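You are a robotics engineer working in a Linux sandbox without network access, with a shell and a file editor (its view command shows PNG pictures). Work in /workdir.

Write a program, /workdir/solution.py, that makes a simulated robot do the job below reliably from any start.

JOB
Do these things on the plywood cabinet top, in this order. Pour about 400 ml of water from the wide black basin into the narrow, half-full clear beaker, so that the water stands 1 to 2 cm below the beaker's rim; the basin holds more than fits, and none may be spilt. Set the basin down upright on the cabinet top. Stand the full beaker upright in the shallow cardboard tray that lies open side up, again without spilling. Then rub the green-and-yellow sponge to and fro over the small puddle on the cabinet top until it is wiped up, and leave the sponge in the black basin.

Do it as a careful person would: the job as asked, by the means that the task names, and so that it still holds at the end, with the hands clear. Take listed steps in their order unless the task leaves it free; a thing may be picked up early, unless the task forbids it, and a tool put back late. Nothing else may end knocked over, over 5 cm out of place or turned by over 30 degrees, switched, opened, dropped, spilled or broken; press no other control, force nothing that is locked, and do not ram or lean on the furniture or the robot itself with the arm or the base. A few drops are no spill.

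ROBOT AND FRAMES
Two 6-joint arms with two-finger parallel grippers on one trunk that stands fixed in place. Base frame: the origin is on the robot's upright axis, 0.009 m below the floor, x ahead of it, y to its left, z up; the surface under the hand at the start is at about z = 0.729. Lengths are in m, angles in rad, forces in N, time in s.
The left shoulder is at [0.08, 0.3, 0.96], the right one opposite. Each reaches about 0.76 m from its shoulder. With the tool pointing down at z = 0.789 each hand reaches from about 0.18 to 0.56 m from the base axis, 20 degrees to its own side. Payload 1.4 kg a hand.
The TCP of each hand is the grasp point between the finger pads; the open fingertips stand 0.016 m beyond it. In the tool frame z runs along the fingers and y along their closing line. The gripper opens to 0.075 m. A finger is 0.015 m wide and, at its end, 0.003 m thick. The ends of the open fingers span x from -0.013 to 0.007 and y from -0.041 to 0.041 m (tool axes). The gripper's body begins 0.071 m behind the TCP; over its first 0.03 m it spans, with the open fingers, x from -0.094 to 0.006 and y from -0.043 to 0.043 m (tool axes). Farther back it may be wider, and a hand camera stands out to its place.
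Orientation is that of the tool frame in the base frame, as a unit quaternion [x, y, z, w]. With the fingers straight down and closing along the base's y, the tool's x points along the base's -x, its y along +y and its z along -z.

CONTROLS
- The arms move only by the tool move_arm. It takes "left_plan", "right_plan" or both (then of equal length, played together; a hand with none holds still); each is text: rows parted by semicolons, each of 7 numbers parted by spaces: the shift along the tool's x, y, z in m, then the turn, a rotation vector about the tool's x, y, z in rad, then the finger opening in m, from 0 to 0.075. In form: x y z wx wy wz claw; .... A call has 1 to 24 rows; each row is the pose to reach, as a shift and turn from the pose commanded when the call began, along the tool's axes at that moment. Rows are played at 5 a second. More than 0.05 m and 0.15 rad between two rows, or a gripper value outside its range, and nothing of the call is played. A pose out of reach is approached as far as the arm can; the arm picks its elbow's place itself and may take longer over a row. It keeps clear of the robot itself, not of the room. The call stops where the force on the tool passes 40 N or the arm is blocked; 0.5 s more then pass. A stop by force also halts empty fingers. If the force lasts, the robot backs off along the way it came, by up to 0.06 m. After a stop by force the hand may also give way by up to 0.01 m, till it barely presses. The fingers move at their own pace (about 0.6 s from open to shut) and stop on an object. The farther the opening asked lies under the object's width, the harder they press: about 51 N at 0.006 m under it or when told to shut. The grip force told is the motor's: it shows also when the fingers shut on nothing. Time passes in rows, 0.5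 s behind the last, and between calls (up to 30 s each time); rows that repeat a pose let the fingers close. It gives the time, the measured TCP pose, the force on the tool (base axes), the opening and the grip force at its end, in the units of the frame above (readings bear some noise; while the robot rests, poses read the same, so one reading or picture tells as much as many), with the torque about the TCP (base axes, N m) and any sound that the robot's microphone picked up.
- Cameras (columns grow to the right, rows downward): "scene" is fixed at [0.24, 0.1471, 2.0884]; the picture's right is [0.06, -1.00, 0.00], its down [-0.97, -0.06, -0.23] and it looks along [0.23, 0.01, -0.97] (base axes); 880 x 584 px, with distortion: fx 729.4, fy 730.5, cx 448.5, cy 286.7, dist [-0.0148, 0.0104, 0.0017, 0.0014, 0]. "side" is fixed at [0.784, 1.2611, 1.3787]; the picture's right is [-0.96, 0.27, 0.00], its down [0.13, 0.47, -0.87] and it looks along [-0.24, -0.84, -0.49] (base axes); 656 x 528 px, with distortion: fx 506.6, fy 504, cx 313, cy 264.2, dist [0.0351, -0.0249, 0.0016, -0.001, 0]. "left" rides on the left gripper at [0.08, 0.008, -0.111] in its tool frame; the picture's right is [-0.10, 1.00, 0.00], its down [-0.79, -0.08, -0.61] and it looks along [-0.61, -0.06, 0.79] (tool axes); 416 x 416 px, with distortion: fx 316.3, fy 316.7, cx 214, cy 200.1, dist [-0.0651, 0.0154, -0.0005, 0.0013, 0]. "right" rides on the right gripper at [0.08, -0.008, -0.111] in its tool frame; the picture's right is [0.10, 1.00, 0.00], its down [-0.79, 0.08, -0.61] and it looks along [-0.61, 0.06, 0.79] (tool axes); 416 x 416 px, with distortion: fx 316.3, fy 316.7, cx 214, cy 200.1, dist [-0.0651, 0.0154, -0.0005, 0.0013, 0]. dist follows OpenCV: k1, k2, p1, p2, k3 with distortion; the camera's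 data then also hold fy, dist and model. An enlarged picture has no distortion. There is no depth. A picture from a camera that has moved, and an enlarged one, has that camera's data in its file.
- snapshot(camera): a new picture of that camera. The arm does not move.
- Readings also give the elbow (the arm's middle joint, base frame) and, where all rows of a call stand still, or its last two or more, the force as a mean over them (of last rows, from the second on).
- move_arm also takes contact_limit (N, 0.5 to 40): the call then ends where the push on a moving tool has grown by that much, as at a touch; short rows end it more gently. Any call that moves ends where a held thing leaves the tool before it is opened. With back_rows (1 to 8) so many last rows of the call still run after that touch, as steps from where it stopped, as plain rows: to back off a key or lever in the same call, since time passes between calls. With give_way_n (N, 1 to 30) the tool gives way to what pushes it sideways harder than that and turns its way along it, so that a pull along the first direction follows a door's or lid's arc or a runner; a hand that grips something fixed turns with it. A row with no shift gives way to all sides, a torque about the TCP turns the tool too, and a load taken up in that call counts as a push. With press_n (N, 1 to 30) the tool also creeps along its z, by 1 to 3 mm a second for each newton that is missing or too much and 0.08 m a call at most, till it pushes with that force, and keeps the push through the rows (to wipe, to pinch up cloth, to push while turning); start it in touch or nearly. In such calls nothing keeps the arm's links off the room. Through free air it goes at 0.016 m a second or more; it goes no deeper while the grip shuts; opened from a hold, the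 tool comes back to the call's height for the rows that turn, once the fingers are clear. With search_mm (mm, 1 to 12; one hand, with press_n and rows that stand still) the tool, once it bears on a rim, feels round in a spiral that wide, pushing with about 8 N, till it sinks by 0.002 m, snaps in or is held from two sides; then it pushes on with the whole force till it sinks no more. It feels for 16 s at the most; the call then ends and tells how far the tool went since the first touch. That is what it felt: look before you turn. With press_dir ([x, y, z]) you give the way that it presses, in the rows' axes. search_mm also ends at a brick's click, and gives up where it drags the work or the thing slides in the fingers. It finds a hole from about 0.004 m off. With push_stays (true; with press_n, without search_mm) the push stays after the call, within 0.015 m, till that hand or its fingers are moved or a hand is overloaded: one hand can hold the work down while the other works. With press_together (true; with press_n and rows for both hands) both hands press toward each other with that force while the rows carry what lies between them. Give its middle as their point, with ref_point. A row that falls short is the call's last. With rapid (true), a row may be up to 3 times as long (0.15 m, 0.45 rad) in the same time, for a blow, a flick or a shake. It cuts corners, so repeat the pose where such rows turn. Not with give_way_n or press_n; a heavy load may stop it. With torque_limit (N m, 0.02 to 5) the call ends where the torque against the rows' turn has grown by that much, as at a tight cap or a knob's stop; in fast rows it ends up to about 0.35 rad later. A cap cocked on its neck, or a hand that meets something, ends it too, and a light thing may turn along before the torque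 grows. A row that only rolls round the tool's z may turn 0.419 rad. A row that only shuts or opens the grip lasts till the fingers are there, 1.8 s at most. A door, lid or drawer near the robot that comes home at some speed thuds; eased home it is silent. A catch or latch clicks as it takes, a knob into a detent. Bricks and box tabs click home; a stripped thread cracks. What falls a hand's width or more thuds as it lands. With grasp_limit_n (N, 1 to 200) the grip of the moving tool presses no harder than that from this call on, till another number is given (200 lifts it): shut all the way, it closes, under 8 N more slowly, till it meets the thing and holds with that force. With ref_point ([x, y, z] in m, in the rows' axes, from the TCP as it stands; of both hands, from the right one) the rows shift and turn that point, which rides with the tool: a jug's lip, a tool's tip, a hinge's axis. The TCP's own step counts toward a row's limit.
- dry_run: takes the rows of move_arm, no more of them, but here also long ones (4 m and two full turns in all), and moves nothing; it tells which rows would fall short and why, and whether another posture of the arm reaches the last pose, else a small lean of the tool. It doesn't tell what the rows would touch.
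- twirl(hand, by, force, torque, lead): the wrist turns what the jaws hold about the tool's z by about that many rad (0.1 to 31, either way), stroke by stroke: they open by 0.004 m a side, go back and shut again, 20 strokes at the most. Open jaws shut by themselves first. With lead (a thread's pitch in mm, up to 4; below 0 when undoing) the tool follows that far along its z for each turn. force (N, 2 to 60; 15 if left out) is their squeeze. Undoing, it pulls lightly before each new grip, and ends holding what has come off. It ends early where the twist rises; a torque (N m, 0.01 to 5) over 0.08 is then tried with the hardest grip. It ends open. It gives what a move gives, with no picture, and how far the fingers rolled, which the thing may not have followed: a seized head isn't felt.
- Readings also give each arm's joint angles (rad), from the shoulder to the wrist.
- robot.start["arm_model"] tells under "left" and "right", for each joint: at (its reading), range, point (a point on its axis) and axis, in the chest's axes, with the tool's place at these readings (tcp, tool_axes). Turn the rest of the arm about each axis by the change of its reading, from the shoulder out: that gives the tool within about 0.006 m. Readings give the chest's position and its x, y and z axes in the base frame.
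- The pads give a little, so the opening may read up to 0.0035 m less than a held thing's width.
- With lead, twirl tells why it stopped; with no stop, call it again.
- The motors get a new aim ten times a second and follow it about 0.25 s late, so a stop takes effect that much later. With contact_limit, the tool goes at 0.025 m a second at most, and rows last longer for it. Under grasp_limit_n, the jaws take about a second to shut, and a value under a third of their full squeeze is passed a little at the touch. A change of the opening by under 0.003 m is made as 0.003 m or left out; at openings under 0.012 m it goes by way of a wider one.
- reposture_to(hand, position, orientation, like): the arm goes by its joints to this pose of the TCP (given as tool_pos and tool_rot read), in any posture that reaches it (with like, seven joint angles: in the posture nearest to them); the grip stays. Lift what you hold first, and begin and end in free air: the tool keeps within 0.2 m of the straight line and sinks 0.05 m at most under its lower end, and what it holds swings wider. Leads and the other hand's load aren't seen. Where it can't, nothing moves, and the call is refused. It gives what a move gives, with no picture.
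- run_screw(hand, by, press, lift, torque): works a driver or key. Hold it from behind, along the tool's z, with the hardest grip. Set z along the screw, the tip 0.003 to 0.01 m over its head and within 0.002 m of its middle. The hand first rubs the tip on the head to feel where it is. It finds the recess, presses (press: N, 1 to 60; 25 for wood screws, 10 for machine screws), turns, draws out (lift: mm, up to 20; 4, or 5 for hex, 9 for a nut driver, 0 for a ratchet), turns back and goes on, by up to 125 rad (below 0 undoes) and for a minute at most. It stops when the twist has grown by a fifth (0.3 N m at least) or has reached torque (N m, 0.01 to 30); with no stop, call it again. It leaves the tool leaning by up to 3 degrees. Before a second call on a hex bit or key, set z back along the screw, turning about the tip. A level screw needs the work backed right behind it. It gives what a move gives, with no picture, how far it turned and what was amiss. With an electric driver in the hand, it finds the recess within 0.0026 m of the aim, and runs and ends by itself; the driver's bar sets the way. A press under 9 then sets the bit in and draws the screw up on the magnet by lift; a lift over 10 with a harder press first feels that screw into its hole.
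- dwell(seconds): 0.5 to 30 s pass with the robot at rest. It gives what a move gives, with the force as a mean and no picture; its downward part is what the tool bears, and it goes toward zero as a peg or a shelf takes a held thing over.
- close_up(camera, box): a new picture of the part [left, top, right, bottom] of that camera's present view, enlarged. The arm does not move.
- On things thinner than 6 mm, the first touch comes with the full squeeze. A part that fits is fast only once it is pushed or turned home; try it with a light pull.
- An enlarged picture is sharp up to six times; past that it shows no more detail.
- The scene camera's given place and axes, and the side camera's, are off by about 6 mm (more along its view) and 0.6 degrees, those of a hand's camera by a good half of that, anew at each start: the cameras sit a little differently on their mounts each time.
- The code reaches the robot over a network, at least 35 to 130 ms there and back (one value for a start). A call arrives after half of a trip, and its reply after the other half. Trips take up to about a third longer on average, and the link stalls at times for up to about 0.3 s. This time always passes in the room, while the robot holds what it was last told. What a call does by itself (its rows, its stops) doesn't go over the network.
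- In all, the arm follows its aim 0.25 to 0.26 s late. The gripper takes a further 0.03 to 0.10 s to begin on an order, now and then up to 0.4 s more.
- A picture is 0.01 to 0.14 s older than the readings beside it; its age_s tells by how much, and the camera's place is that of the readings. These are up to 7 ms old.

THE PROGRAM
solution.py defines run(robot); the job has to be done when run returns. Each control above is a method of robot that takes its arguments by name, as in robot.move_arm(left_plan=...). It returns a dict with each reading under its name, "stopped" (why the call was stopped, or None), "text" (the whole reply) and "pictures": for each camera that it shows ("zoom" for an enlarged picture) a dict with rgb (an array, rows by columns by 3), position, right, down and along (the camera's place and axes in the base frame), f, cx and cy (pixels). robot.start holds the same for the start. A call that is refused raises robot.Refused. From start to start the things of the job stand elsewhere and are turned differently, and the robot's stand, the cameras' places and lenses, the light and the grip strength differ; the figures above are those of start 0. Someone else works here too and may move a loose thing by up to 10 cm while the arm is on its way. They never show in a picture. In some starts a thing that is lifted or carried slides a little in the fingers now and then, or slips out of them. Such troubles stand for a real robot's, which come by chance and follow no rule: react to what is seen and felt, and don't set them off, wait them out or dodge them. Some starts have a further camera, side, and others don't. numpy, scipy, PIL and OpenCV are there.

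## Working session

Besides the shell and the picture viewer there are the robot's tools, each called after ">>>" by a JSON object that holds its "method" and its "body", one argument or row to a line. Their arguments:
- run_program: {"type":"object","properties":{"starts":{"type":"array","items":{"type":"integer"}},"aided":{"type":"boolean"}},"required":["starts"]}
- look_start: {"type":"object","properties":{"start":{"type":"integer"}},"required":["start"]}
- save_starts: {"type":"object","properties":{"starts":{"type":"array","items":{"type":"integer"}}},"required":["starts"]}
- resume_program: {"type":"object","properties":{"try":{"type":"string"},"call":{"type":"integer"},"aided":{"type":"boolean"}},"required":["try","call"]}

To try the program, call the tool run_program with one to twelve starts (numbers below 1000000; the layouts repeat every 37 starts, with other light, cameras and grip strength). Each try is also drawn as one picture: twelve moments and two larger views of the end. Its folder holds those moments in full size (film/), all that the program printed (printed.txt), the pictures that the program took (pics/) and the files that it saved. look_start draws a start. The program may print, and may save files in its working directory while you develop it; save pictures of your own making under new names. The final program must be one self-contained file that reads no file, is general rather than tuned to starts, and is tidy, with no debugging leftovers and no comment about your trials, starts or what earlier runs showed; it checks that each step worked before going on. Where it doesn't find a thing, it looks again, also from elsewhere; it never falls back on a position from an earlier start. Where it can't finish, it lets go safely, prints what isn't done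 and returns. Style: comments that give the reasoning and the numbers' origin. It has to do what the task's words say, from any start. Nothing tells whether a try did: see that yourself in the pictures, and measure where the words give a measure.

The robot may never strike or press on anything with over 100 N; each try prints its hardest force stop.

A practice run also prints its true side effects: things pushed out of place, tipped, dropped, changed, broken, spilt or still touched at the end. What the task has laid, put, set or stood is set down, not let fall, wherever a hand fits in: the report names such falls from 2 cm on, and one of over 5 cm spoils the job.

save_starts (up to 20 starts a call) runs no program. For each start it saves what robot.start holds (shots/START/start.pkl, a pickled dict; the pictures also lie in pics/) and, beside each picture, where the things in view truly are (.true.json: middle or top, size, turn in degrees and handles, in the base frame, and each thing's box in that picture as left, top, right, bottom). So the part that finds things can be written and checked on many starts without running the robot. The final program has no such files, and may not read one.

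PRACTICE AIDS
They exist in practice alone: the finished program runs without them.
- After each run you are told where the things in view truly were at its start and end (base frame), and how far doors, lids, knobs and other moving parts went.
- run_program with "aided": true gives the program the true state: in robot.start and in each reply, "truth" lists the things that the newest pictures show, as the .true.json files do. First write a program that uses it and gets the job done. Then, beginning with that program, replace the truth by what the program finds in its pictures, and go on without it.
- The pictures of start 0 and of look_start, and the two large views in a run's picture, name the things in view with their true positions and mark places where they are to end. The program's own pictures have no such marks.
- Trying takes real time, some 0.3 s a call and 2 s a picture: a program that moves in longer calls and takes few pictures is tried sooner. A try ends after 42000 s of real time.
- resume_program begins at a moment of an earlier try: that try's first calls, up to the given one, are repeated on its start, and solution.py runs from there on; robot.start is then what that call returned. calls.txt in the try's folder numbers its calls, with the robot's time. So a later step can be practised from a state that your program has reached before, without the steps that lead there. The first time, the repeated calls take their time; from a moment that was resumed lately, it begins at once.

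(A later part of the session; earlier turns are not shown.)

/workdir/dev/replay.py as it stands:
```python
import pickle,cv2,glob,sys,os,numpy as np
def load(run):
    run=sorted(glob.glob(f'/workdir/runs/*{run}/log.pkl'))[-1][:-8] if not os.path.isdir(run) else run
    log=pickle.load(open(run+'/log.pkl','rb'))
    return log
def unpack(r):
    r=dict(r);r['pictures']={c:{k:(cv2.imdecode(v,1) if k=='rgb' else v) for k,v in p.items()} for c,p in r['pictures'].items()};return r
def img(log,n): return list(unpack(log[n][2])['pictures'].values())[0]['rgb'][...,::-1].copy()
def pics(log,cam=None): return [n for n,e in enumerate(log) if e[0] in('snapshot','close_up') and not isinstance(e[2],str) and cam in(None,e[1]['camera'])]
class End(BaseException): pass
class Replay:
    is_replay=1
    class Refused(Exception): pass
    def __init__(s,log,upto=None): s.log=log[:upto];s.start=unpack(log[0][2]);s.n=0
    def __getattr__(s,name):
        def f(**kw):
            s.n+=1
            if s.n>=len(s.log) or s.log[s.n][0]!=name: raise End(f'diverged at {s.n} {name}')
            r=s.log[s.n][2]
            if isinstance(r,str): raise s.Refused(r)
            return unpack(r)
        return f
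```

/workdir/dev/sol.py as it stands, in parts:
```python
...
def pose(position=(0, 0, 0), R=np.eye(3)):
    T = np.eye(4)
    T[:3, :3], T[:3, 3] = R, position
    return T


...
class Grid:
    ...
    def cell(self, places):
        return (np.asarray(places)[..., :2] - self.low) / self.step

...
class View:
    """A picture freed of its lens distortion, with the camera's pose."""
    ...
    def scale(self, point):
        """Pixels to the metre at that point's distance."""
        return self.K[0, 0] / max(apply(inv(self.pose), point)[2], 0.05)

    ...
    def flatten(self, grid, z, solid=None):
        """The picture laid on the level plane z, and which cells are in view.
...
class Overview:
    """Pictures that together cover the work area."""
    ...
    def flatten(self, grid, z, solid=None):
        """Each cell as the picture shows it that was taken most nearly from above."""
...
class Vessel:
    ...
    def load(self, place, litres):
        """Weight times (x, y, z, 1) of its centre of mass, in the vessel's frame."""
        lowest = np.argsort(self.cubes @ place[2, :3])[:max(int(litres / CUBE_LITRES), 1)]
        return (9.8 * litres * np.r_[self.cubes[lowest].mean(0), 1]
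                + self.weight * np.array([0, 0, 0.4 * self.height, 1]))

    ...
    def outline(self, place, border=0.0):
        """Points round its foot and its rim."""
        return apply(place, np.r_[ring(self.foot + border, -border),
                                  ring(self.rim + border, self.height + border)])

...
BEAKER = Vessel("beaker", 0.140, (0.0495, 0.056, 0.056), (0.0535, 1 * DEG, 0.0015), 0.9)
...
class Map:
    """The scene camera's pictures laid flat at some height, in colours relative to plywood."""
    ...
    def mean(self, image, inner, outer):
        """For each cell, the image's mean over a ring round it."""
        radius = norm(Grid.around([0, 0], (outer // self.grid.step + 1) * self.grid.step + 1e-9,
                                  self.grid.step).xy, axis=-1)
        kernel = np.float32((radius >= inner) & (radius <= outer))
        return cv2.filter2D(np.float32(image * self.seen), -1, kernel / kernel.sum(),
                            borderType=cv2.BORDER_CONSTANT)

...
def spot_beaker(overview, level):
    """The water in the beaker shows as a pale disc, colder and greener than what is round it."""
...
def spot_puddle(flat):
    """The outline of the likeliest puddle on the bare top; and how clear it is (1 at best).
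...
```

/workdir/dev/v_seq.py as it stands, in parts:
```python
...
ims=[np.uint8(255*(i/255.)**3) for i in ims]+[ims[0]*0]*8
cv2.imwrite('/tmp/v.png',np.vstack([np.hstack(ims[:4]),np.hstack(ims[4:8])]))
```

View /workdir/runs/027_start470/film.png

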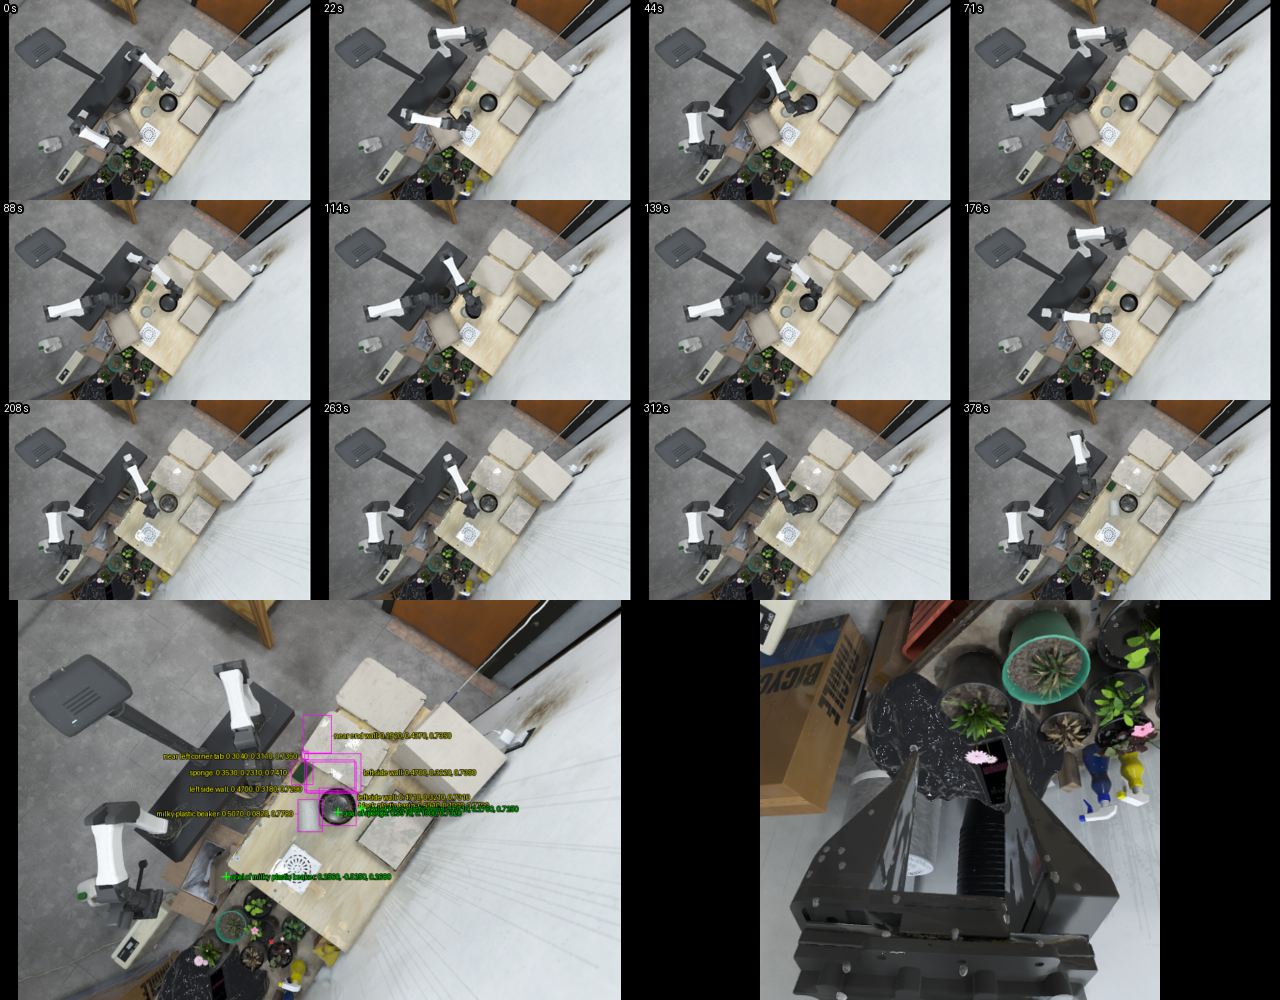

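View /workdir/runs/027_start429/film.png

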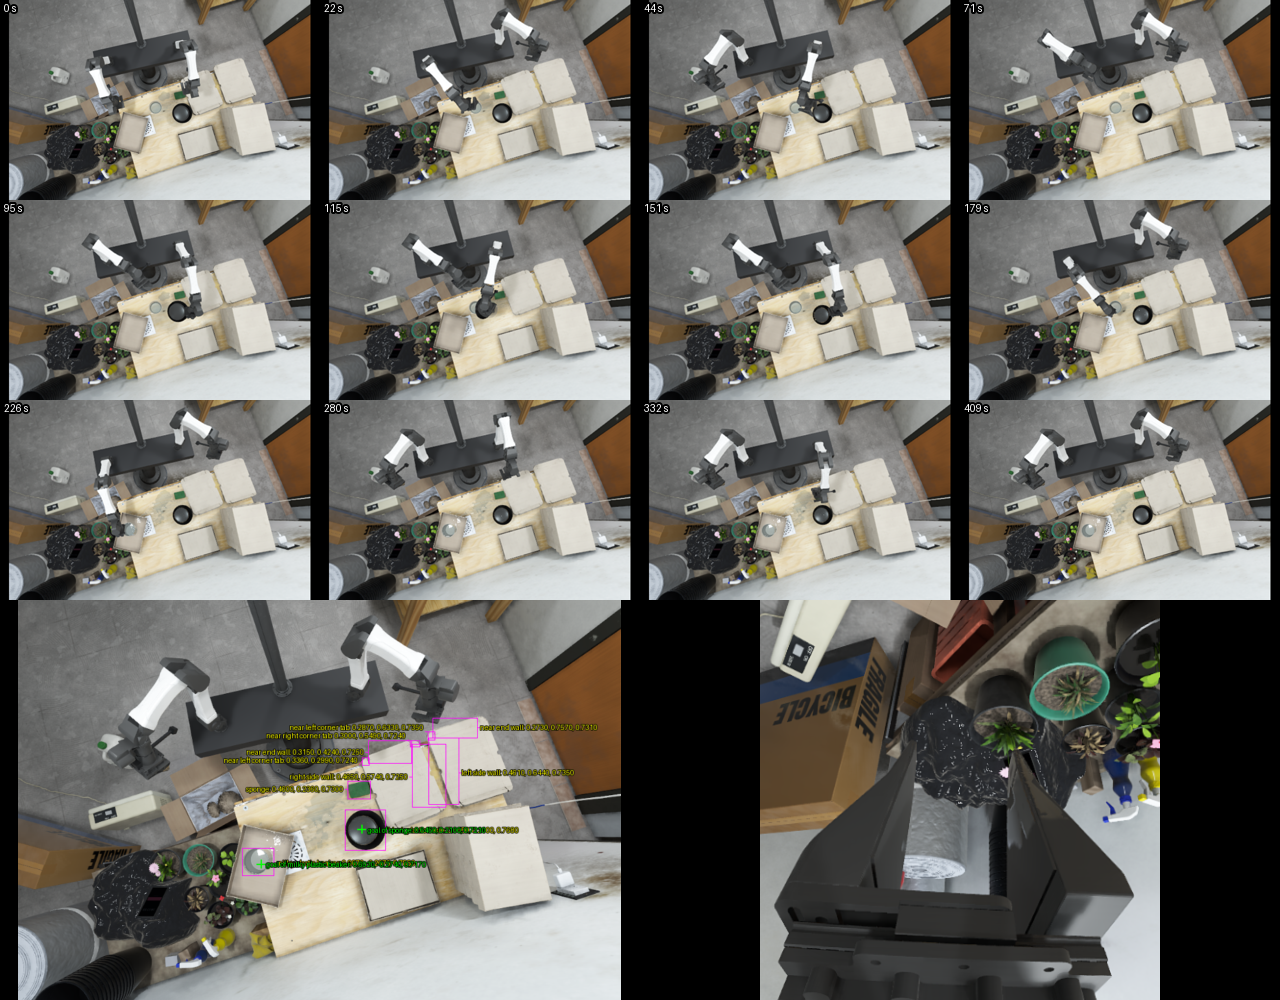

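```bash
cd /workdir/runs; ls -ld --time-style=full-iso 027_*/film.png | awk '{print $6,$7,$9}'; ls -l --time-style=full-iso 027_start470/pics/*.png | awk '{print $6,substr($7,1,8),$9}' | awk 'NR%6==0'; ls -l --time-style=full-iso 027_start470/film | awk '{print $6,substr($7,1,8),$9}'; awk 'NR>=118 && NR<=140' 027_start429/calls.txt | tr '\n' ';'
```

```text
1970-01-01 00:00:00.000000000 027_start101/film.png
1970-01-01 00:00:00.000000000 027_start142/film.png
1970-01-01 00:00:00.000000000 027_start183/film.png
1970-01-01 00:00:00.000000000 027_start224/film.png
1970-01-01 00:00:00.000000000 027_start265/film.png
1970-01-01 00:00:00.000000000 027_start306/film.png
1970-01-01 00:00:00.000000000 027_start347/film.png
1970-01-01 00:00:00.000000000 027_start388/film.png
1970-01-01 00:00:00.000000000 027_start429/film.png
1970-01-01 00:00:00.000000000 027_start470/film.png
1970-01-01 00:00:00 027_start470/pics/007_zoom.png
1970-01-01 00:00:00 027_start470/pics/021_right.png
1970-01-01 00:00:00 027_start470/pics/040_left.png
1970-01-01 00:00:00 027_start470/pics/050_zoom.png
1970-01-01 00:00:00 027_start470/pics/077_zoom.png
1970-01-01 00:00:00 027_start470/pics/094_zoom.png
1970-01-01 00:00:00 027_start470/pics/111_zoom.png
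1970-01-01 00:00:00 027_start470/pics/132_zoom.png
1970-01-01 00:00:00 027_start470/pics/158_zoom.png
1970-01-01 00:00:00 027_start470/pics/164_zoom.png
1970-01-01 00:00:00 027_start470/pics/182_right.png
1970-01-01 00:00:00 027_start470/pics/201_zoom.png
1970-01-01 00:00:00 027_start470/pics/207_zoom.png
1970-01-01 00:00:00 027_start470/pics/220_left.png
1970-01-01 00:00:00 027_start470/pics/238_zoom.png
1970-01-01 00:00:00 027_start470/pics/248_zoom.png
1970-01-01 00:00:00 027_start470/pics/258_left.png
1970-01-01 00:00:00 027_start470/pics/275_right.png
1970-01-01 00:00:00 027_start470/pics/289_zoom.png
1970-01-01 00:00:00 027_start470/pics/296_left.png
  
1970-01-01 00:00:00 00_0s.png
1970-01-01 00:00:00 01_22s.png
1970-01-01 00:00:00 02_44s.png
1970-01-01 00:00:00 03_71s.png
1970-01-01 00:00:00 04_88s.png
1970-01-01 00:00:00 05_114s.png
1970-01-01 00:00:00 06_139s.png
1970-01-01 00:00:00 07_176s.png
1970-01-01 00:00:00 08_208s.png
1970-01-01 00:00:00 09_263s.png
1970-01-01 00:00:00 10_312s.png
1970-01-01 00:00:00 11_378s.png
118 172.2 s move_arm;119 172.3 s close_up;120 175.0 s move_arm;121 175.8 s move_arm;122 176.5 s move_arm;123 176.6 s close_up;124 177.8 s move_arm;125 179.0 s move_arm;126 180.2 s move_arm;127 182.3 s move_arm;128 183.7 s move_arm;129 186.2 s move_arm;130 187.2 s move_arm;131 188.0 s move_arm;132 189.3 s move_arm;133 190.1 s move_arm;134 192.5 s move_arm;135 195.4 s move_arm;136 195.5 s close_up;137 195.6 s close_up;138 195.7 s close_up;139 195.8 s close_up;140 196.1 s close_up;
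```

```bash
cd /workdir/dev; cat t_slip.py; grep -H -E "STOPPED|TROUBLE" ../runs/0{09,1,2}*/say.txt | grep -v "row [12] (left" | cut -c9-150
```

```text
from replay import *
from scipy.spatial.transform import Rotation as R
# per hold: slides (change of the true centre in the tool frame) and losses
for d in sorted(glob.glob('/workdir/runs/%s*'%sys.argv[1])):
    if not os.path.exists(d+'/log.pkl'): continue
    log=load(d);prev={};out=[];holds=0
    top=[t for t in log[0][2].get('truth') or [] if 'plywood' in t['name']]
    if not top: continue
    top=top[0]['top'][2]
    for n,(nm,kw,r) in enumerate(log):
        if nm!='move_arm' or isinstance(r,str): continue
        side='left' if 'left_plan' in kw else 'right';ves='basin' if side=='left' else 'beaker'
        t=[t for t in r.get('truth') or [] if ves in t['name']]
        if not t: continue
        t=t[0];o=r[side+'_opening'];c=R.from_quat(r[side+'_tool_rot']).inv().apply(np.array(t['centre'])-r[side+'_tool_pos']);h=t['foot_top_z'][0]-top
        held=r[side+'_grip_force']>25 and o<.015
        if side in prev and held:
            c0,h0,t0,t1=prev[side];dc=np.linalg.norm(c-c0)
            if o<.0012: out.append('%s LOST n%d %.0f-%.0fs h%d'%(ves,n,t1-t0,r['clock']-t0,h0*1e3));prev.pop(side);continue
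            if dc>.0055: out.append('%s slid%d n%d %.0f-%.0fs h%d'%(ves,dc*1e3,n,t1-t0,r['clock']-t0,h0*1e3))
            prev[side]=(c,h,t0,r['clock'])
        elif held and o>.0012: prev[side]=(c,h,r['clock'],r['clock']);holds+=1
        else: prev.pop(side,0)
    print(d.split('/')[-1],holds,'; '.join(out))
012_start0/say.txt:[165 226s] TROUBLE there is no way to reach the puddle
012_start0/say.txt:[186 252s] TROUBLE there is no way to reach the puddle
012_start0/say.txt:[207 277s] TROUBLE there is no way to reach the puddle
012_start0/say.txt:[228 302s] TROUBLE there is no way to reach the puddle
012_start6/say.txt:[51 83s] STOPPED stopped in row 5 (left hand): the held thing left the tool; the commanded pose is now the measured one
012_start6/say.txt:[51 83s] TROUBLE the basin has slipped out of the fingers
012_start6/say.txt:[66 102s] TROUBLE the fingers didn't get down round the basin's wall
012_start6/say.txt:[194 271s] TROUBLE there is no way to reach the puddle
012_start6/say.txt:[215 298s] TROUBLE there is no way to reach the puddle
012_start6/say.txt:[236 324s] TROUBLE there is no way to reach the puddle
012_start6/say.txt:[257 351s] TROUBLE there is no way to reach the puddle
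013_start1/say.txt:[51 88s] STOPPED stopped in row 5 (left hand): the held thing left the tool; the commanded pose is now the measured one
013_start1/say.txt:[51 88s] TROUBLE the basin has slipped out of the fingers
013_start1/say.txt:[187 274s] STOPPED stopped in row 3 (left hand): the held thing left the tool; the commanded pose is now the measured one
013_start1/say.txt:[187 274s] TROUBLE the arm with the sponge was stopped: stopped in row 3 (left hand): the held thing left the tool; the com
013_start2/say.txt:[162 232s] TROUBLE the sponge is no longer where it was
013_start2/say.txt:[175 248s] TROUBLE the sponge is no longer where it was
013_start2/say.txt:[188 264s] TROUBLE the sponge is no longer where it was
013_start2/say.txt:[201 281s] TROUBLE the sponge is no longer where it was
013_start6/say.txt:[58 96s] STOPPED stopped in row 8 (left hand): the held thing left the tool; the commanded pose is now the measured one
013_start6/say.txt:[58 96s] TROUBLE the basin has slipped out of the fingers
013_start6/say.txt:[114 188s] STOPPED stopped in row 11 (left hand): the held thing left the tool; the commanded pose is now the measured one
013_start6/say.txt:[114 188s] TROUBLE the arm with the basin was stopped: stopped in row 11 (left hand): the held thing left the tool; the com
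013_start6/say.txt:[115 190s] STOPPED stopped in row 5 (left hand): the held thing left the tool; the commanded pose is now the measured one
016_start10/say.txt:[163 222s] TROUBLE the sponge is no longer where it was
016_start10/say.txt:[180 241s] TROUBLE the sponge is no longer where it was
016_start10/say.txt:[197 260s] TROUBLE the sponge is no longer where it was
016_start10/say.txt:[214 278s] TROUBLE the sponge is no longer where it was
016_start10/say.txt:[231 297s] TROUBLE the sponge is no longer where it was
016_start11/say.txt:[166 230s] TROUBLE the sponge is no longer where it was
016_start11/say.txt:[183 247s] TROUBLE the sponge is no longer where it was
016_start11/say.txt:[200 264s] TROUBLE the sponge is no longer where it was
016_start11/say.txt:[217 281s] TROUBLE the sponge is no longer where it was
016_start11/say.txt:[234 298s] TROUBLE the sponge is no longer where it was
016_start2/say.txt:[164 223s] TROUBLE the beaker doesn't stand in the tray
016_start2/say.txt:[218 280s] TROUBLE the beaker doesn't stand in the tray
016_start2/say.txt:[272 339s] TROUBLE the beaker doesn't stand in the tray
016_start2/say.txt:[326 397s] TROUBLE the beaker doesn't stand in the tray
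016_start2/say.txt:[385 460s] TROUBLE the beaker doesn't stand in the tray
016_start4/say.txt:[181 242s] TROUBLE the sponge is no longer where it was
016_start5/say.txt:[162 229s] TROUBLE the sponge is no longer where it was
016_start5/say.txt:[179 250s] TROUBLE the sponge is no longer where it was
016_start5/say.txt:[196 269s] TROUBLE the sponge is no longer where it was
016_start5/say.txt:[213 289s] TROUBLE the sponge is no longer where it was
016_start5/say.txt:[230 308s] TROUBLE the sponge is no longer where it was
016_start8/say.txt:[161 221s] TROUBLE the beaker doesn't stand in the tray
016_start8/say.txt:[226 290s] TROUBLE the beaker doesn't stand in the tray
016_start8/say.txt:[288 357s] TROUBLE the beaker doesn't stand in the tray
016_start8/say.txt:[353 427s] TROUBLE the beaker doesn't stand in the tray
016_start8/say.txt:[412 494s] TROUBLE the sponge is no longer where it was
016_start8/say.txt:[429 513s] TROUBLE the sponge is no longer where it was
016_start8/say.txt:[446 532s] TROUBLE the sponge is no longer where it was
016_start8/say.txt:[463 551s] TROUBLE the sponge is no longer where it was
016_start8/say.txt:[480 570s] TROUBLE the sponge is no longer where it was
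016_start9/say.txt:[175 239s] TROUBLE the beaker doesn't stand in the tray
016_start9/say.txt:[206 276s] STOPPED stopped in row 9 (right hand): the held thing left the tool; the commanded pose is now the measured one
016_start9/say.txt:[206 276s] TROUBLE the beaker has slipped out of the fingers
016_start9/say.txt:[270 348s] TROUBLE the sponge is no longer where it was
016_start9/say.txt:[287 367s] TROUBLE the sponge is no longer where it was
016_start9/say.txt:[304 385s] TROUBLE the sponge is no longer where it was
016_start9/say.txt:[321 404s] TROUBLE the sponge is no longer where it was
016_start9/say.txt:[338 422s] TROUBLE the sponge is no longer where it was
018_start14/say.txt:[150 206s] TROUBLE the beaker doesn't stand in the tray
018_start14/say.txt:[198 256s] TROUBLE the beaker doesn't stand in the tray
018_start14/say.txt:[227 291s] STOPPED stopped in row 9 (right hand): the held thing left the tool; the commanded pose is now the measured one
018_start14/say.txt:[227 291s] TROUBLE the beaker has slipped out of the fingers
018_start14/say.txt:[270 351s] TROUBLE the beaker is not to be seen
018_start14/say.txt:[311 406s] TROUBLE the beaker is not to be seen
018_start15/say.txt:[157 235s] STOPPED stopped in row 4 (left hand): the held thing left the tool; the commanded pose is now the measured one
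020_start24/say.txt:[125 189s] STOPPED stopped in row 4 (right hand): the held thing left the tool; the commanded pose is now the measured one
020_start24/say.txt:[125 189s] TROUBLE the beaker has slipped out of the fingers
020_start27/say.txt:[130 190s] STOPPED stopped in row 8 (right hand): the held thing left the tool; the commanded pose is now the measured one
020_start27/say.txt:[130 190s] TROUBLE the beaker has slipped out of the fingers
020_start27/say.txt:[206 294s] TROUBLE the puddle is not to be seen
020_start27/say.txt:[240 348s] TROUBLE the puddle is not to be seen
020_start27/say.txt:[274 403s] TROUBLE the puddle is not to be seen
020_start27/say.txt:[308 458s] TROUBLE the puddle is not to be seen
020_start27/say.txt:[342 512s] TROUBLE the puddle is not to be seen
021_start29/say.txt:[143 206s] TROUBLE the beaker doesn't stand in the tray
021_start29/say.txt:[166 232s] STOPPED stopped in row 4 (right hand): the held thing left the tool; the commanded pose is now the measured one
021_start29/say.txt:[166 232s] TROUBLE the beaker has slipped out of the fingers
021_start29/say.txt:[217 291s] TROUBLE the sponge is no longer where it was
021_start29/say.txt:[254 353s] TROUBLE the basin is no longer where it was
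021_start30/say.txt:[47 82s] TROUBLE the basin is no longer where it was
021_start30/say.txt:[78 126s] TROUBLE the beaker is no longer where it was
021_start30/say.txt:[211 315s] TROUBLE the sponge is no longer where it was
021_start30/say.txt:[249 378s] TROUBLE the basin is no longer where it was
021_start31/say.txt:[47 82s] TROUBLE the basin is no longer where it was
021_start31/say.txt:[78 125s] TROUBLE the beaker is no longer where it was
021_start31/say.txt:[171 259s] TROUBLE the beaker is no longer where it was
021_start31/say.txt:[227 325s] TROUBLE the sponge is no longer where it was
021_start31/say.txt:[243 350s] STOPPED stopped in row 3 (left hand): the held thing left the tool; the commanded pose is now the measured one
021_start31/say.txt:[251 366s] STOPPED stopped in row 17 (left hand): the held thing left the tool; the commanded pose is now the measured one
022_start32/say.txt:[150 226s] STOPPED stopped in row 3 (left hand): the held thing left the tool; the commanded pose is now the measured one
022_start32/say.txt:[157 236s] STOPPED stopped in row 11 (left hand): the held thing left the tool; the commanded pose is now the measured one
022_start32/say.txt:[162 256s] STOPPED stopped in row 8 (left hand): the held thing left the tool; the commanded pose is now the measured one
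022_start32/say.txt:[165 264s] STOPPED stopped in row 4 (left hand): the held thing left the tool; the commanded pose is now the measured one
022_start32/say.txt:[166 265s] TROUBLE the arm with the sponge was stopped: stopped in row 4 (left hand): the held thing left the tool; the co
022_start33/say.txt:[70 116s] TROUBLE the puddle is not to be seen
022_start33/say.txt:[110 172s] TROUBLE the puddle is not to be seen
022_start33/say.txt:[269 385s] TROUBLE there is no way to reach the puddle
022_start34/say.txt:[57 100s] STOPPED stopped in row 9 (left hand): the held thing left the tool; the commanded pose is now the measured one
022_start34/say.txt:[57 100s] TROUBLE the basin has slipped out of the fingers
022_start36/say.txt:[55 94s] TROUBLE the basin has slid down in the fingers
022_start36/say.txt:[57 98s] STOPPED stopped in row 8 (left hand): the held thing left the tool; the commanded pose is now the measured one
025_start58/say.txt:[165 221s] TROUBLE there is no way to reach the puddle
025_start58/say.txt:[191 251s] TROUBLE there is no way to reach the puddle
025_start58/say.txt:[219 284s] TROUBLE there is no way to reach the puddle
025_start58/say.txt:[245 315s] TROUBLE there is no way to reach the puddle
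025_start58/say.txt:[271 346s] TROUBLE there is no way to reach the puddle
026_start58/say.txt:[129 189s] STOPPED stopped in row 6 (right hand): the held thing left the tool; the commanded pose is now the measured one
026_start58/say.txt:[129 189s] TROUBLE the beaker has slipped out of the fingers
```

```bash
cd /workdir/dev; for r in 016 017 018 019 02; do timeout 500 python3 t_slip.py $r; done | cut -c1-260; cat calls.py
```

```text
016_start10 2 
016_start11 2 basin slid7 n59 8-11s h91; beaker slid7 n138 14-18s h56
016_start2 6 
016_start4 2 basin slid6 n56 4-7s h12
016_start5 2 
016_start7 2 beaker slid6 n138 13-17s h49; beaker slid6 n143 17-22s h55; beaker slid8 n148 22-26s h55
016_start8 6 
016_start9 4 basin slid5 n88 39-44s h81; basin slid8 n89 44-48s h132; basin slid8 n90 48-50s h79; beaker slid9 n133 6-9s h54; beaker slid10 n141 14-18s h25; beaker slid11 n146 18-23s h51; beaker LOST n206 12-15s h55
018_start10 1 beaker slid6 n143 17-18s h28
018_start12 2 basin slid7 n63 11-15s h88; basin slid7 n87 44-47s h137
018_start14 3 beaker slid54 n224 6-8s h3; beaker slid15 n225 8-10s h3; beaker LOST n227 11-14s h2
018_start15 2 basin slid8 n63 9-12s h84; basin slid6 n86 36-42s h89; basin slid7 n87 42-45s h132
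018_start16 2 beaker slid11 n137 10-15s h59
018_start8 2 
019_start14 2 
019_start17 2 basin slid9 n60 7-10s h83; basin slid7 n86 35-40s h87; basin slid5 n87 40-43s h133; beaker slid12 n127 6-10s h53
019_start18 2 basin slid6 n87 42-45s h129
019_start20 2 beaker slid8 n121 6-10s h56
019_start21 2 
019_start23 2 basin slid14 n60 7-10s h84; basin slid8 n74 19-24s h103; basin slid8 n89 36-42s h89; basin slid9 n90 42-45s h132; beaker slid5 n127 0-2s h0
020_start1 2 
020_start22 2 
020_start24 3 basin slid6 n60 7-11s h90; basin slid6 n86 36-42s h87; beaker LOST n125 2-4s h1; beaker slid9 n152 6-10s h55
020_start25 2 
020_start26 2 basin slid6 n57 4-6s h16
020_start27 3 beaker LOST n130 6-8s h59
020_start28 2 
020_start6 2 
020_start9 2 basin slid7 n57 4-7s h20; basin slid6 n86 37-42s h84; basin slid7 n87 42-46s h127; basin slid9 n88 46-48s h77; beaker slid8 n127 6-10s h61
021_start29 4 beaker slid10 n124 6-10s h56; beaker LOST n166 2-4s h5
021_start30 3 
021_start31 3 
022_start27 2 
022_start32 2 basin slid6 n83 35-41s h94; basin slid7 n84 41-44s h139
022_start33 2 basin slid5 n164 0-2s h0; beaker slid7 n240 6-10s h58
022_start34 3 basin LOST n57 4-7s h18
022_start36 3 basin slid54 n55 2-4s h1; basin LOST n57 5-8s h-4
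025_start33 2 beaker slid8 n124 6-10s h56
025_start42 2 basin slid7 n57 4-7s h17; basin slid8 n83 32-34s h93; basin slid5 n113 69-71s h14
025_start53 2 beaker slid16 n127 6-10s h55
025_start58 2 basin slid6 n86 32-36s h94
026_start58 3 beaker LOST n129 4-6s h19
from replay import *
log=load(sys.argv[1]);side=sys.argv[4] if len(sys.argv)>4 else 'left';name=sys.argv[5] if len(sys.argv)>5 else 'basin'
for n in range(int(sys.argv[2]),min(int(sys.argv[3])+1,len(log))):
    nm,kw,r=log[n];p=kw.get('left_plan') or kw.get('right_plan') or ''
    t=[(t['centre'],t.get('tilt'),t.get('yaw')) for t in r.get('truth') or [] if name in t['name']]
    print(n,nm[:5],list(kw)[0][:1],p.count(';')+1,r.get('clock'),'o',r.get(side+'_opening'),r.get(side+'_grip_force'),r.get(side+'_tool_pos'),r.get(side+'_wrist_force'),(r.get('stopped') or '')[:18],[r[k] for k in r if 'sound' in k or 'hear' in k] or '',t or '')
```

```bash
cd /workdir/runs/027_start470; ls pics/*.png | sed -n 36,56p | tr '\n' ' '; python3 - <<'E'
import cv2,glob,numpy as np
fs=sorted(glob.glob('pics/*.png'));fs=[f for f in fs if 111<=int(f[5:8])<=160][:12]
ims=[]
for f in fs:
    im=cv2.imread(f);k=380/max(im.shape[:2]);im=cv2.resize(im,None,fx=k,fy=k,interpolation=cv2.INTER_AREA);c=np.zeros((380,380,3),np.uint8);c[:im.shape[0],:im.shape[1]]=im;cv2.putText(c,f[5:-4],(4,18),0,.6,(0,0,255),2);ims.append(c)
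ims+=[ims[0]*0]*12
cv2.imwrite('/tmp/v.png',np.vstack([np.hstack(ims[i:i+4]) for i in (0,4,8)]))
E
```

```text
pics/094_zoom.png pics/096_zoom.png pics/097_zoom.png pics/100_zoom.png pics/104_zoom.png pics/110_zoom.png pics/111_zoom.png pics/127_zoom.png pics/128_zoom.png pics/129_zoom.png pics/130_zoom.png pics/131_zoom.png pics/132_zoom.png pics/137_zoom.png pics/141_zoom.png pics/155_zoom.png pics/156_zoom.png pics/157_zoom.png pics/158_zoom.png pics/159_zoom.png pics/160_zoom.png 
```

View /tmp/v.png

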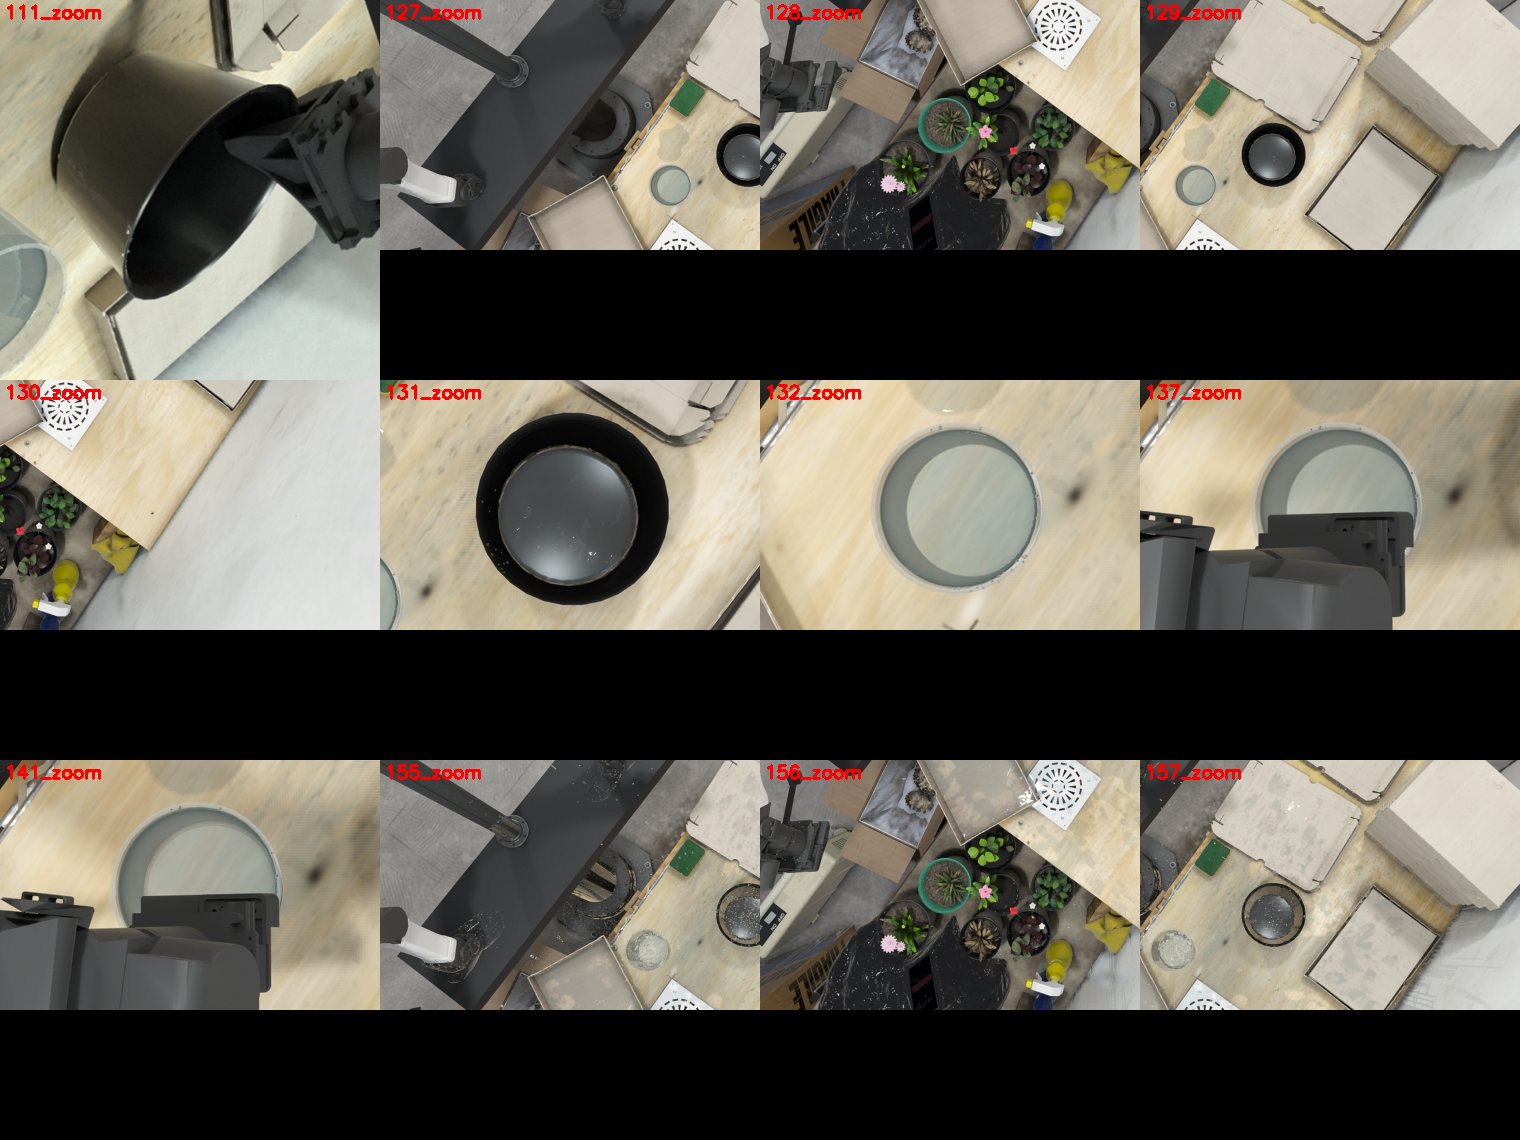

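```bash
cd /workdir/runs/027_start470; python3 - <<'E'
import cv2,glob,numpy as np
fs=sorted(glob.glob('pics/*.png'));fs=[f for f in fs if 160<=int(f[5:8])<=210];print([f[5:-4] for f in fs])
fs=[fs[i] for i in (0,1,5,6,9,10,14,15)]
ims=[]
for f in fs:
    im=cv2.imread(f);k=380/max(im.shape[:2]);im=cv2.resize(im,None,fx=k,fy=k,interpolation=cv2.INTER_AREA);c=np.zeros((380,380,3),np.uint8);c[:im.shape[0],:im.shape[1]]=im;cv2.putText(c,f[5:-4],(4,18),0,.6,(0,0,255),2);ims.append(c)
cv2.imwrite('/tmp/v.png',np.vstack([np.hstack(ims[i:i+4]) for i in (0,4)]))
E
cd /workdir/dev; python3 calls.py ../runs/020_start24 121 130 right beaker | cut -c1-200;  python3 calls.py ../runs/026_start58 126 134 right beaker | cut -c1-200
```

```text
['160_zoom', '161_zoom', '162_zoom', '163_zoom', '164_zoom', '167_left', '169_left', '171_left', '175_left', '177_left', '182_right', '184_right', '186_right', '190_right', '192_right', '200_zoom', '201_zoom', '202_zoom', '203_zoom', '204_zoom', '205_zoom', '206_zoom', '207_zoom', '208_zoom', '210_left']
121 move_ r 2 181.7 o 0.02 0.0 [0.5504, -0.1128, 0.8289] [-2.9, -0.7, 0.4]   [([0.528, -0.075, 0.785], 0, -95.0)]
122 move_ r 2 182.9 o 0.012 0.1 [0.5513, -0.1124, 0.8293] [0.1, 0.1, 0.6]   [([0.528, -0.075, 0.785], 0, -95.0)]
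123 move_ r 2 184.3 o 0.0068 57.5 [0.5496, -0.1127, 0.8286] [1.3, 0.5, 0.4]   [([0.528, -0.075, 0.785], 0, -94.0)]
124 move_ r 8 186.5 o 0.0068 58.1 [0.549, -0.112, 0.8349] [7.1, 1.9, -12.4]   [([0.525, -0.076, 0.787], 1, -94.0)]
125 move_ r 4 188.7 o 0.0 44.6 [0.5756, -0.0988, 0.9077] [-0.1, 0.3, 0.2] stopped in row 4 (  [([0.532, -0.08, 0.785], 0, -92.0)]
126 move_ l 2 189.8 o 0.0 44.1 [0.5757, -0.0989, 0.9078] [-0.1, -0.2, -0.3]   [([0.532, -0.08, 0.785], 0, -92.0)]
127 move_ l 1 190.6 o 0.0 44.6 [0.5757, -0.0989, 0.9078] [-0.3, 0.2, 0.3]   [([0.532, -0.08, 0.785], 0, -92.0)]
128 move_ r 2 191.6 o 0.0454 0.0 [0.5755, -0.0985, 0.9079] [-0.2, -0.7, -0.3]   [([0.532, -0.08, 0.785], 0, -92.0)]
129 move_ r 1 192.4 o 0.0454 0.1 [0.5755, -0.0985, 0.9079] [-0.4, -1.0, -0.5]   [([0.532, -0.08, 0.785], 0, -92.0)]
130 move_ r 9 194.8 o 0.0454 0.0 [0.3362, -0.1987, 1.008] [4.3, 1.2, 2.4]   [([0.532, -0.08, 0.785], 0, -92.0)]
126 move_ r 2 183.3 o 0.0057 58.6 [0.4936, -0.0276, 0.8244] [-1.8, -1.4, -0.3]   [([0.459, 0.003, 0.788], 1, -91.0)]
127 move_ r 8 185.5 o 0.0057 59.1 [0.4924, -0.0286, 0.8284] [4.4, 3.9, -11.3]   [([0.456, 0.001, 0.789], 1, -91.0)]
128 move_ r 4 186.9 o 0.0057 59.0 [0.4953, -0.0264, 0.8473] [-0.4, 0.1, -12.8]   [([0.46, 0.003, 0.807], 1, -91.0)]
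129 move_ r 7 189.0 o 0.0 45.7 [0.5144, -0.0084, 0.9402] [0.2, 0.0, -0.5] stopped in row 6 (  [([0.482, -0.023, 0.787], 0, -64.0)]
130 move_ l 2 190.0 o 0.0 45.1 [0.5144, -0.0084, 0.9402] [0.6, 0.4, -0.1]   [([0.482, -0.023, 0.787], 0, -64.0)]
131 move_ l 1 190.7 o 0.0 45.1 [0.5144, -0.0084, 0.9402] [0.0, -0.5, 0.0]   [([0.482, -0.023, 0.787], 0, -64.0)]
132 move_ r 2 191.7 o 0.0447 0.0 [0.5143, -0.0083, 0.9402] [0.2, -0.9, 0.5]   [([0.482, -0.023, 0.787], 0, -64.0)]
133 move_ r 1 192.4 o 0.0447 0.0 [0.5143, -0.0083, 0.9402] [-1.3, -0.8, -1.1]   [([0.482, -0.023, 0.787], 0, -64.0)]
134 move_ r 9 194.8 o 0.0447 0.0 [0.3085, -0.1511, 1.0059] [-1.4, 0.8, -0.5]   [([0.482, -0.023, 0.787], 0, -64.0)]
```

View /tmp/v.png

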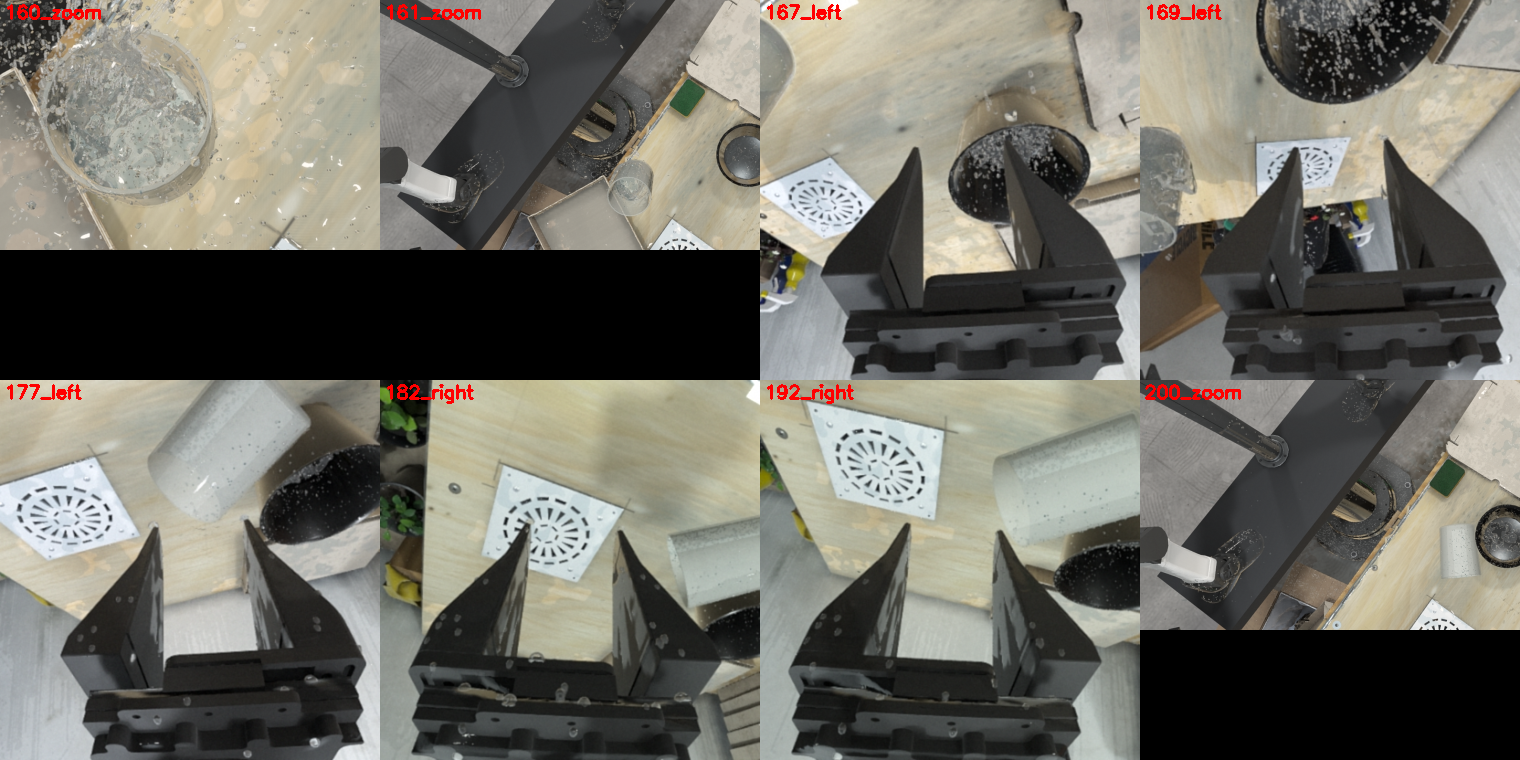

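```bash
cd /workdir/dev; cat > fin.py <<'E'
# overviews of a run of the final build, from its pictures alone (scene camera as told)
import glob,json,sys,sol
from sol import *
sol.DBG=lambda *a:0
def views(d):
    out=[]
    for f in sorted(glob.glob(d+'/pics/*.png')):
        j=json.load(open(f[:-4]+'.json'));j['rgb']=cv2.imread(f)[...,::-1];v=View(j);v.name=f.split('/')[-1][:-4];out.append(v)
    return out
def overviews(V,top):
    wide=[v.pose[2,3]>1.6 and 'zoom' in v.name and v.rgb.shape[1]/v.scale([.5,0,top])>.5 for v in V];out=[];i=0
    while i<len(V)-3:
        if all(wide[i:i+4]): out.append((i,Overview(top,V[i:i+4])));i+=4
        else: i+=1
    return out
E
cat ../runs/027_start429/pics/007_zoom.json; python3 - <<'E'
from fin import *
V=views('../runs/027_start429');O=overviews(V,.714);print([V[i].name for i,_ in O]);rows=[]
for i,ov in [O[1],O[3],O[6],O[-1]]:
    b=pose([*spot_beaker(ov,.1)[0],.714]);flat=Map(ov,0,.0015,BEAKER.outline(b));out,c=spot_puddle(flat);print(c,out.mean(0),b[:2,3])
    im=np.uint8(255*(ov.flatten(flat.grid,flat.z)[0]/255)**2)[...,::-1].copy();cv2.polylines(im,[np.int32(flat.grid.cell(out)[:,::-1])],1,(0,0,255),1);rows.append(im[60:420,280:640][::-1,::-1])
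cv2.imwrite('/tmp/v.png',np.hstack(rows))
E
```

```text
{"position": [0.6279, 0.0435, 2.1342], "right": [0.2268, 0.974, 0.0], "down": [0.9668, -0.2251, -0.1209], "along": [-0.1177, 0.0274, -0.9927], "f": 1411.8, "cx": 881.3, "cy": -189.6, "age_s": 0.034}['006_zoom', '045_zoom', '133_zoom', '162_zoom', '185_zoom', '200_zoom', '206_zoom', '234_zoom', '262_zoom', '290_zoom', '318_zoom']
0.9940795020301211 [0.4457 0.0993] [0.538 0.004]
0.7847519050076502 [0.5478 0.0566] [ 0.59  -0.044]
0.7962104584852217 [0.5489 0.0537] [ 0.674 -0.264]
0.8006298860947402 [0.5491 0.0527] [ 0.674 -0.266]
```

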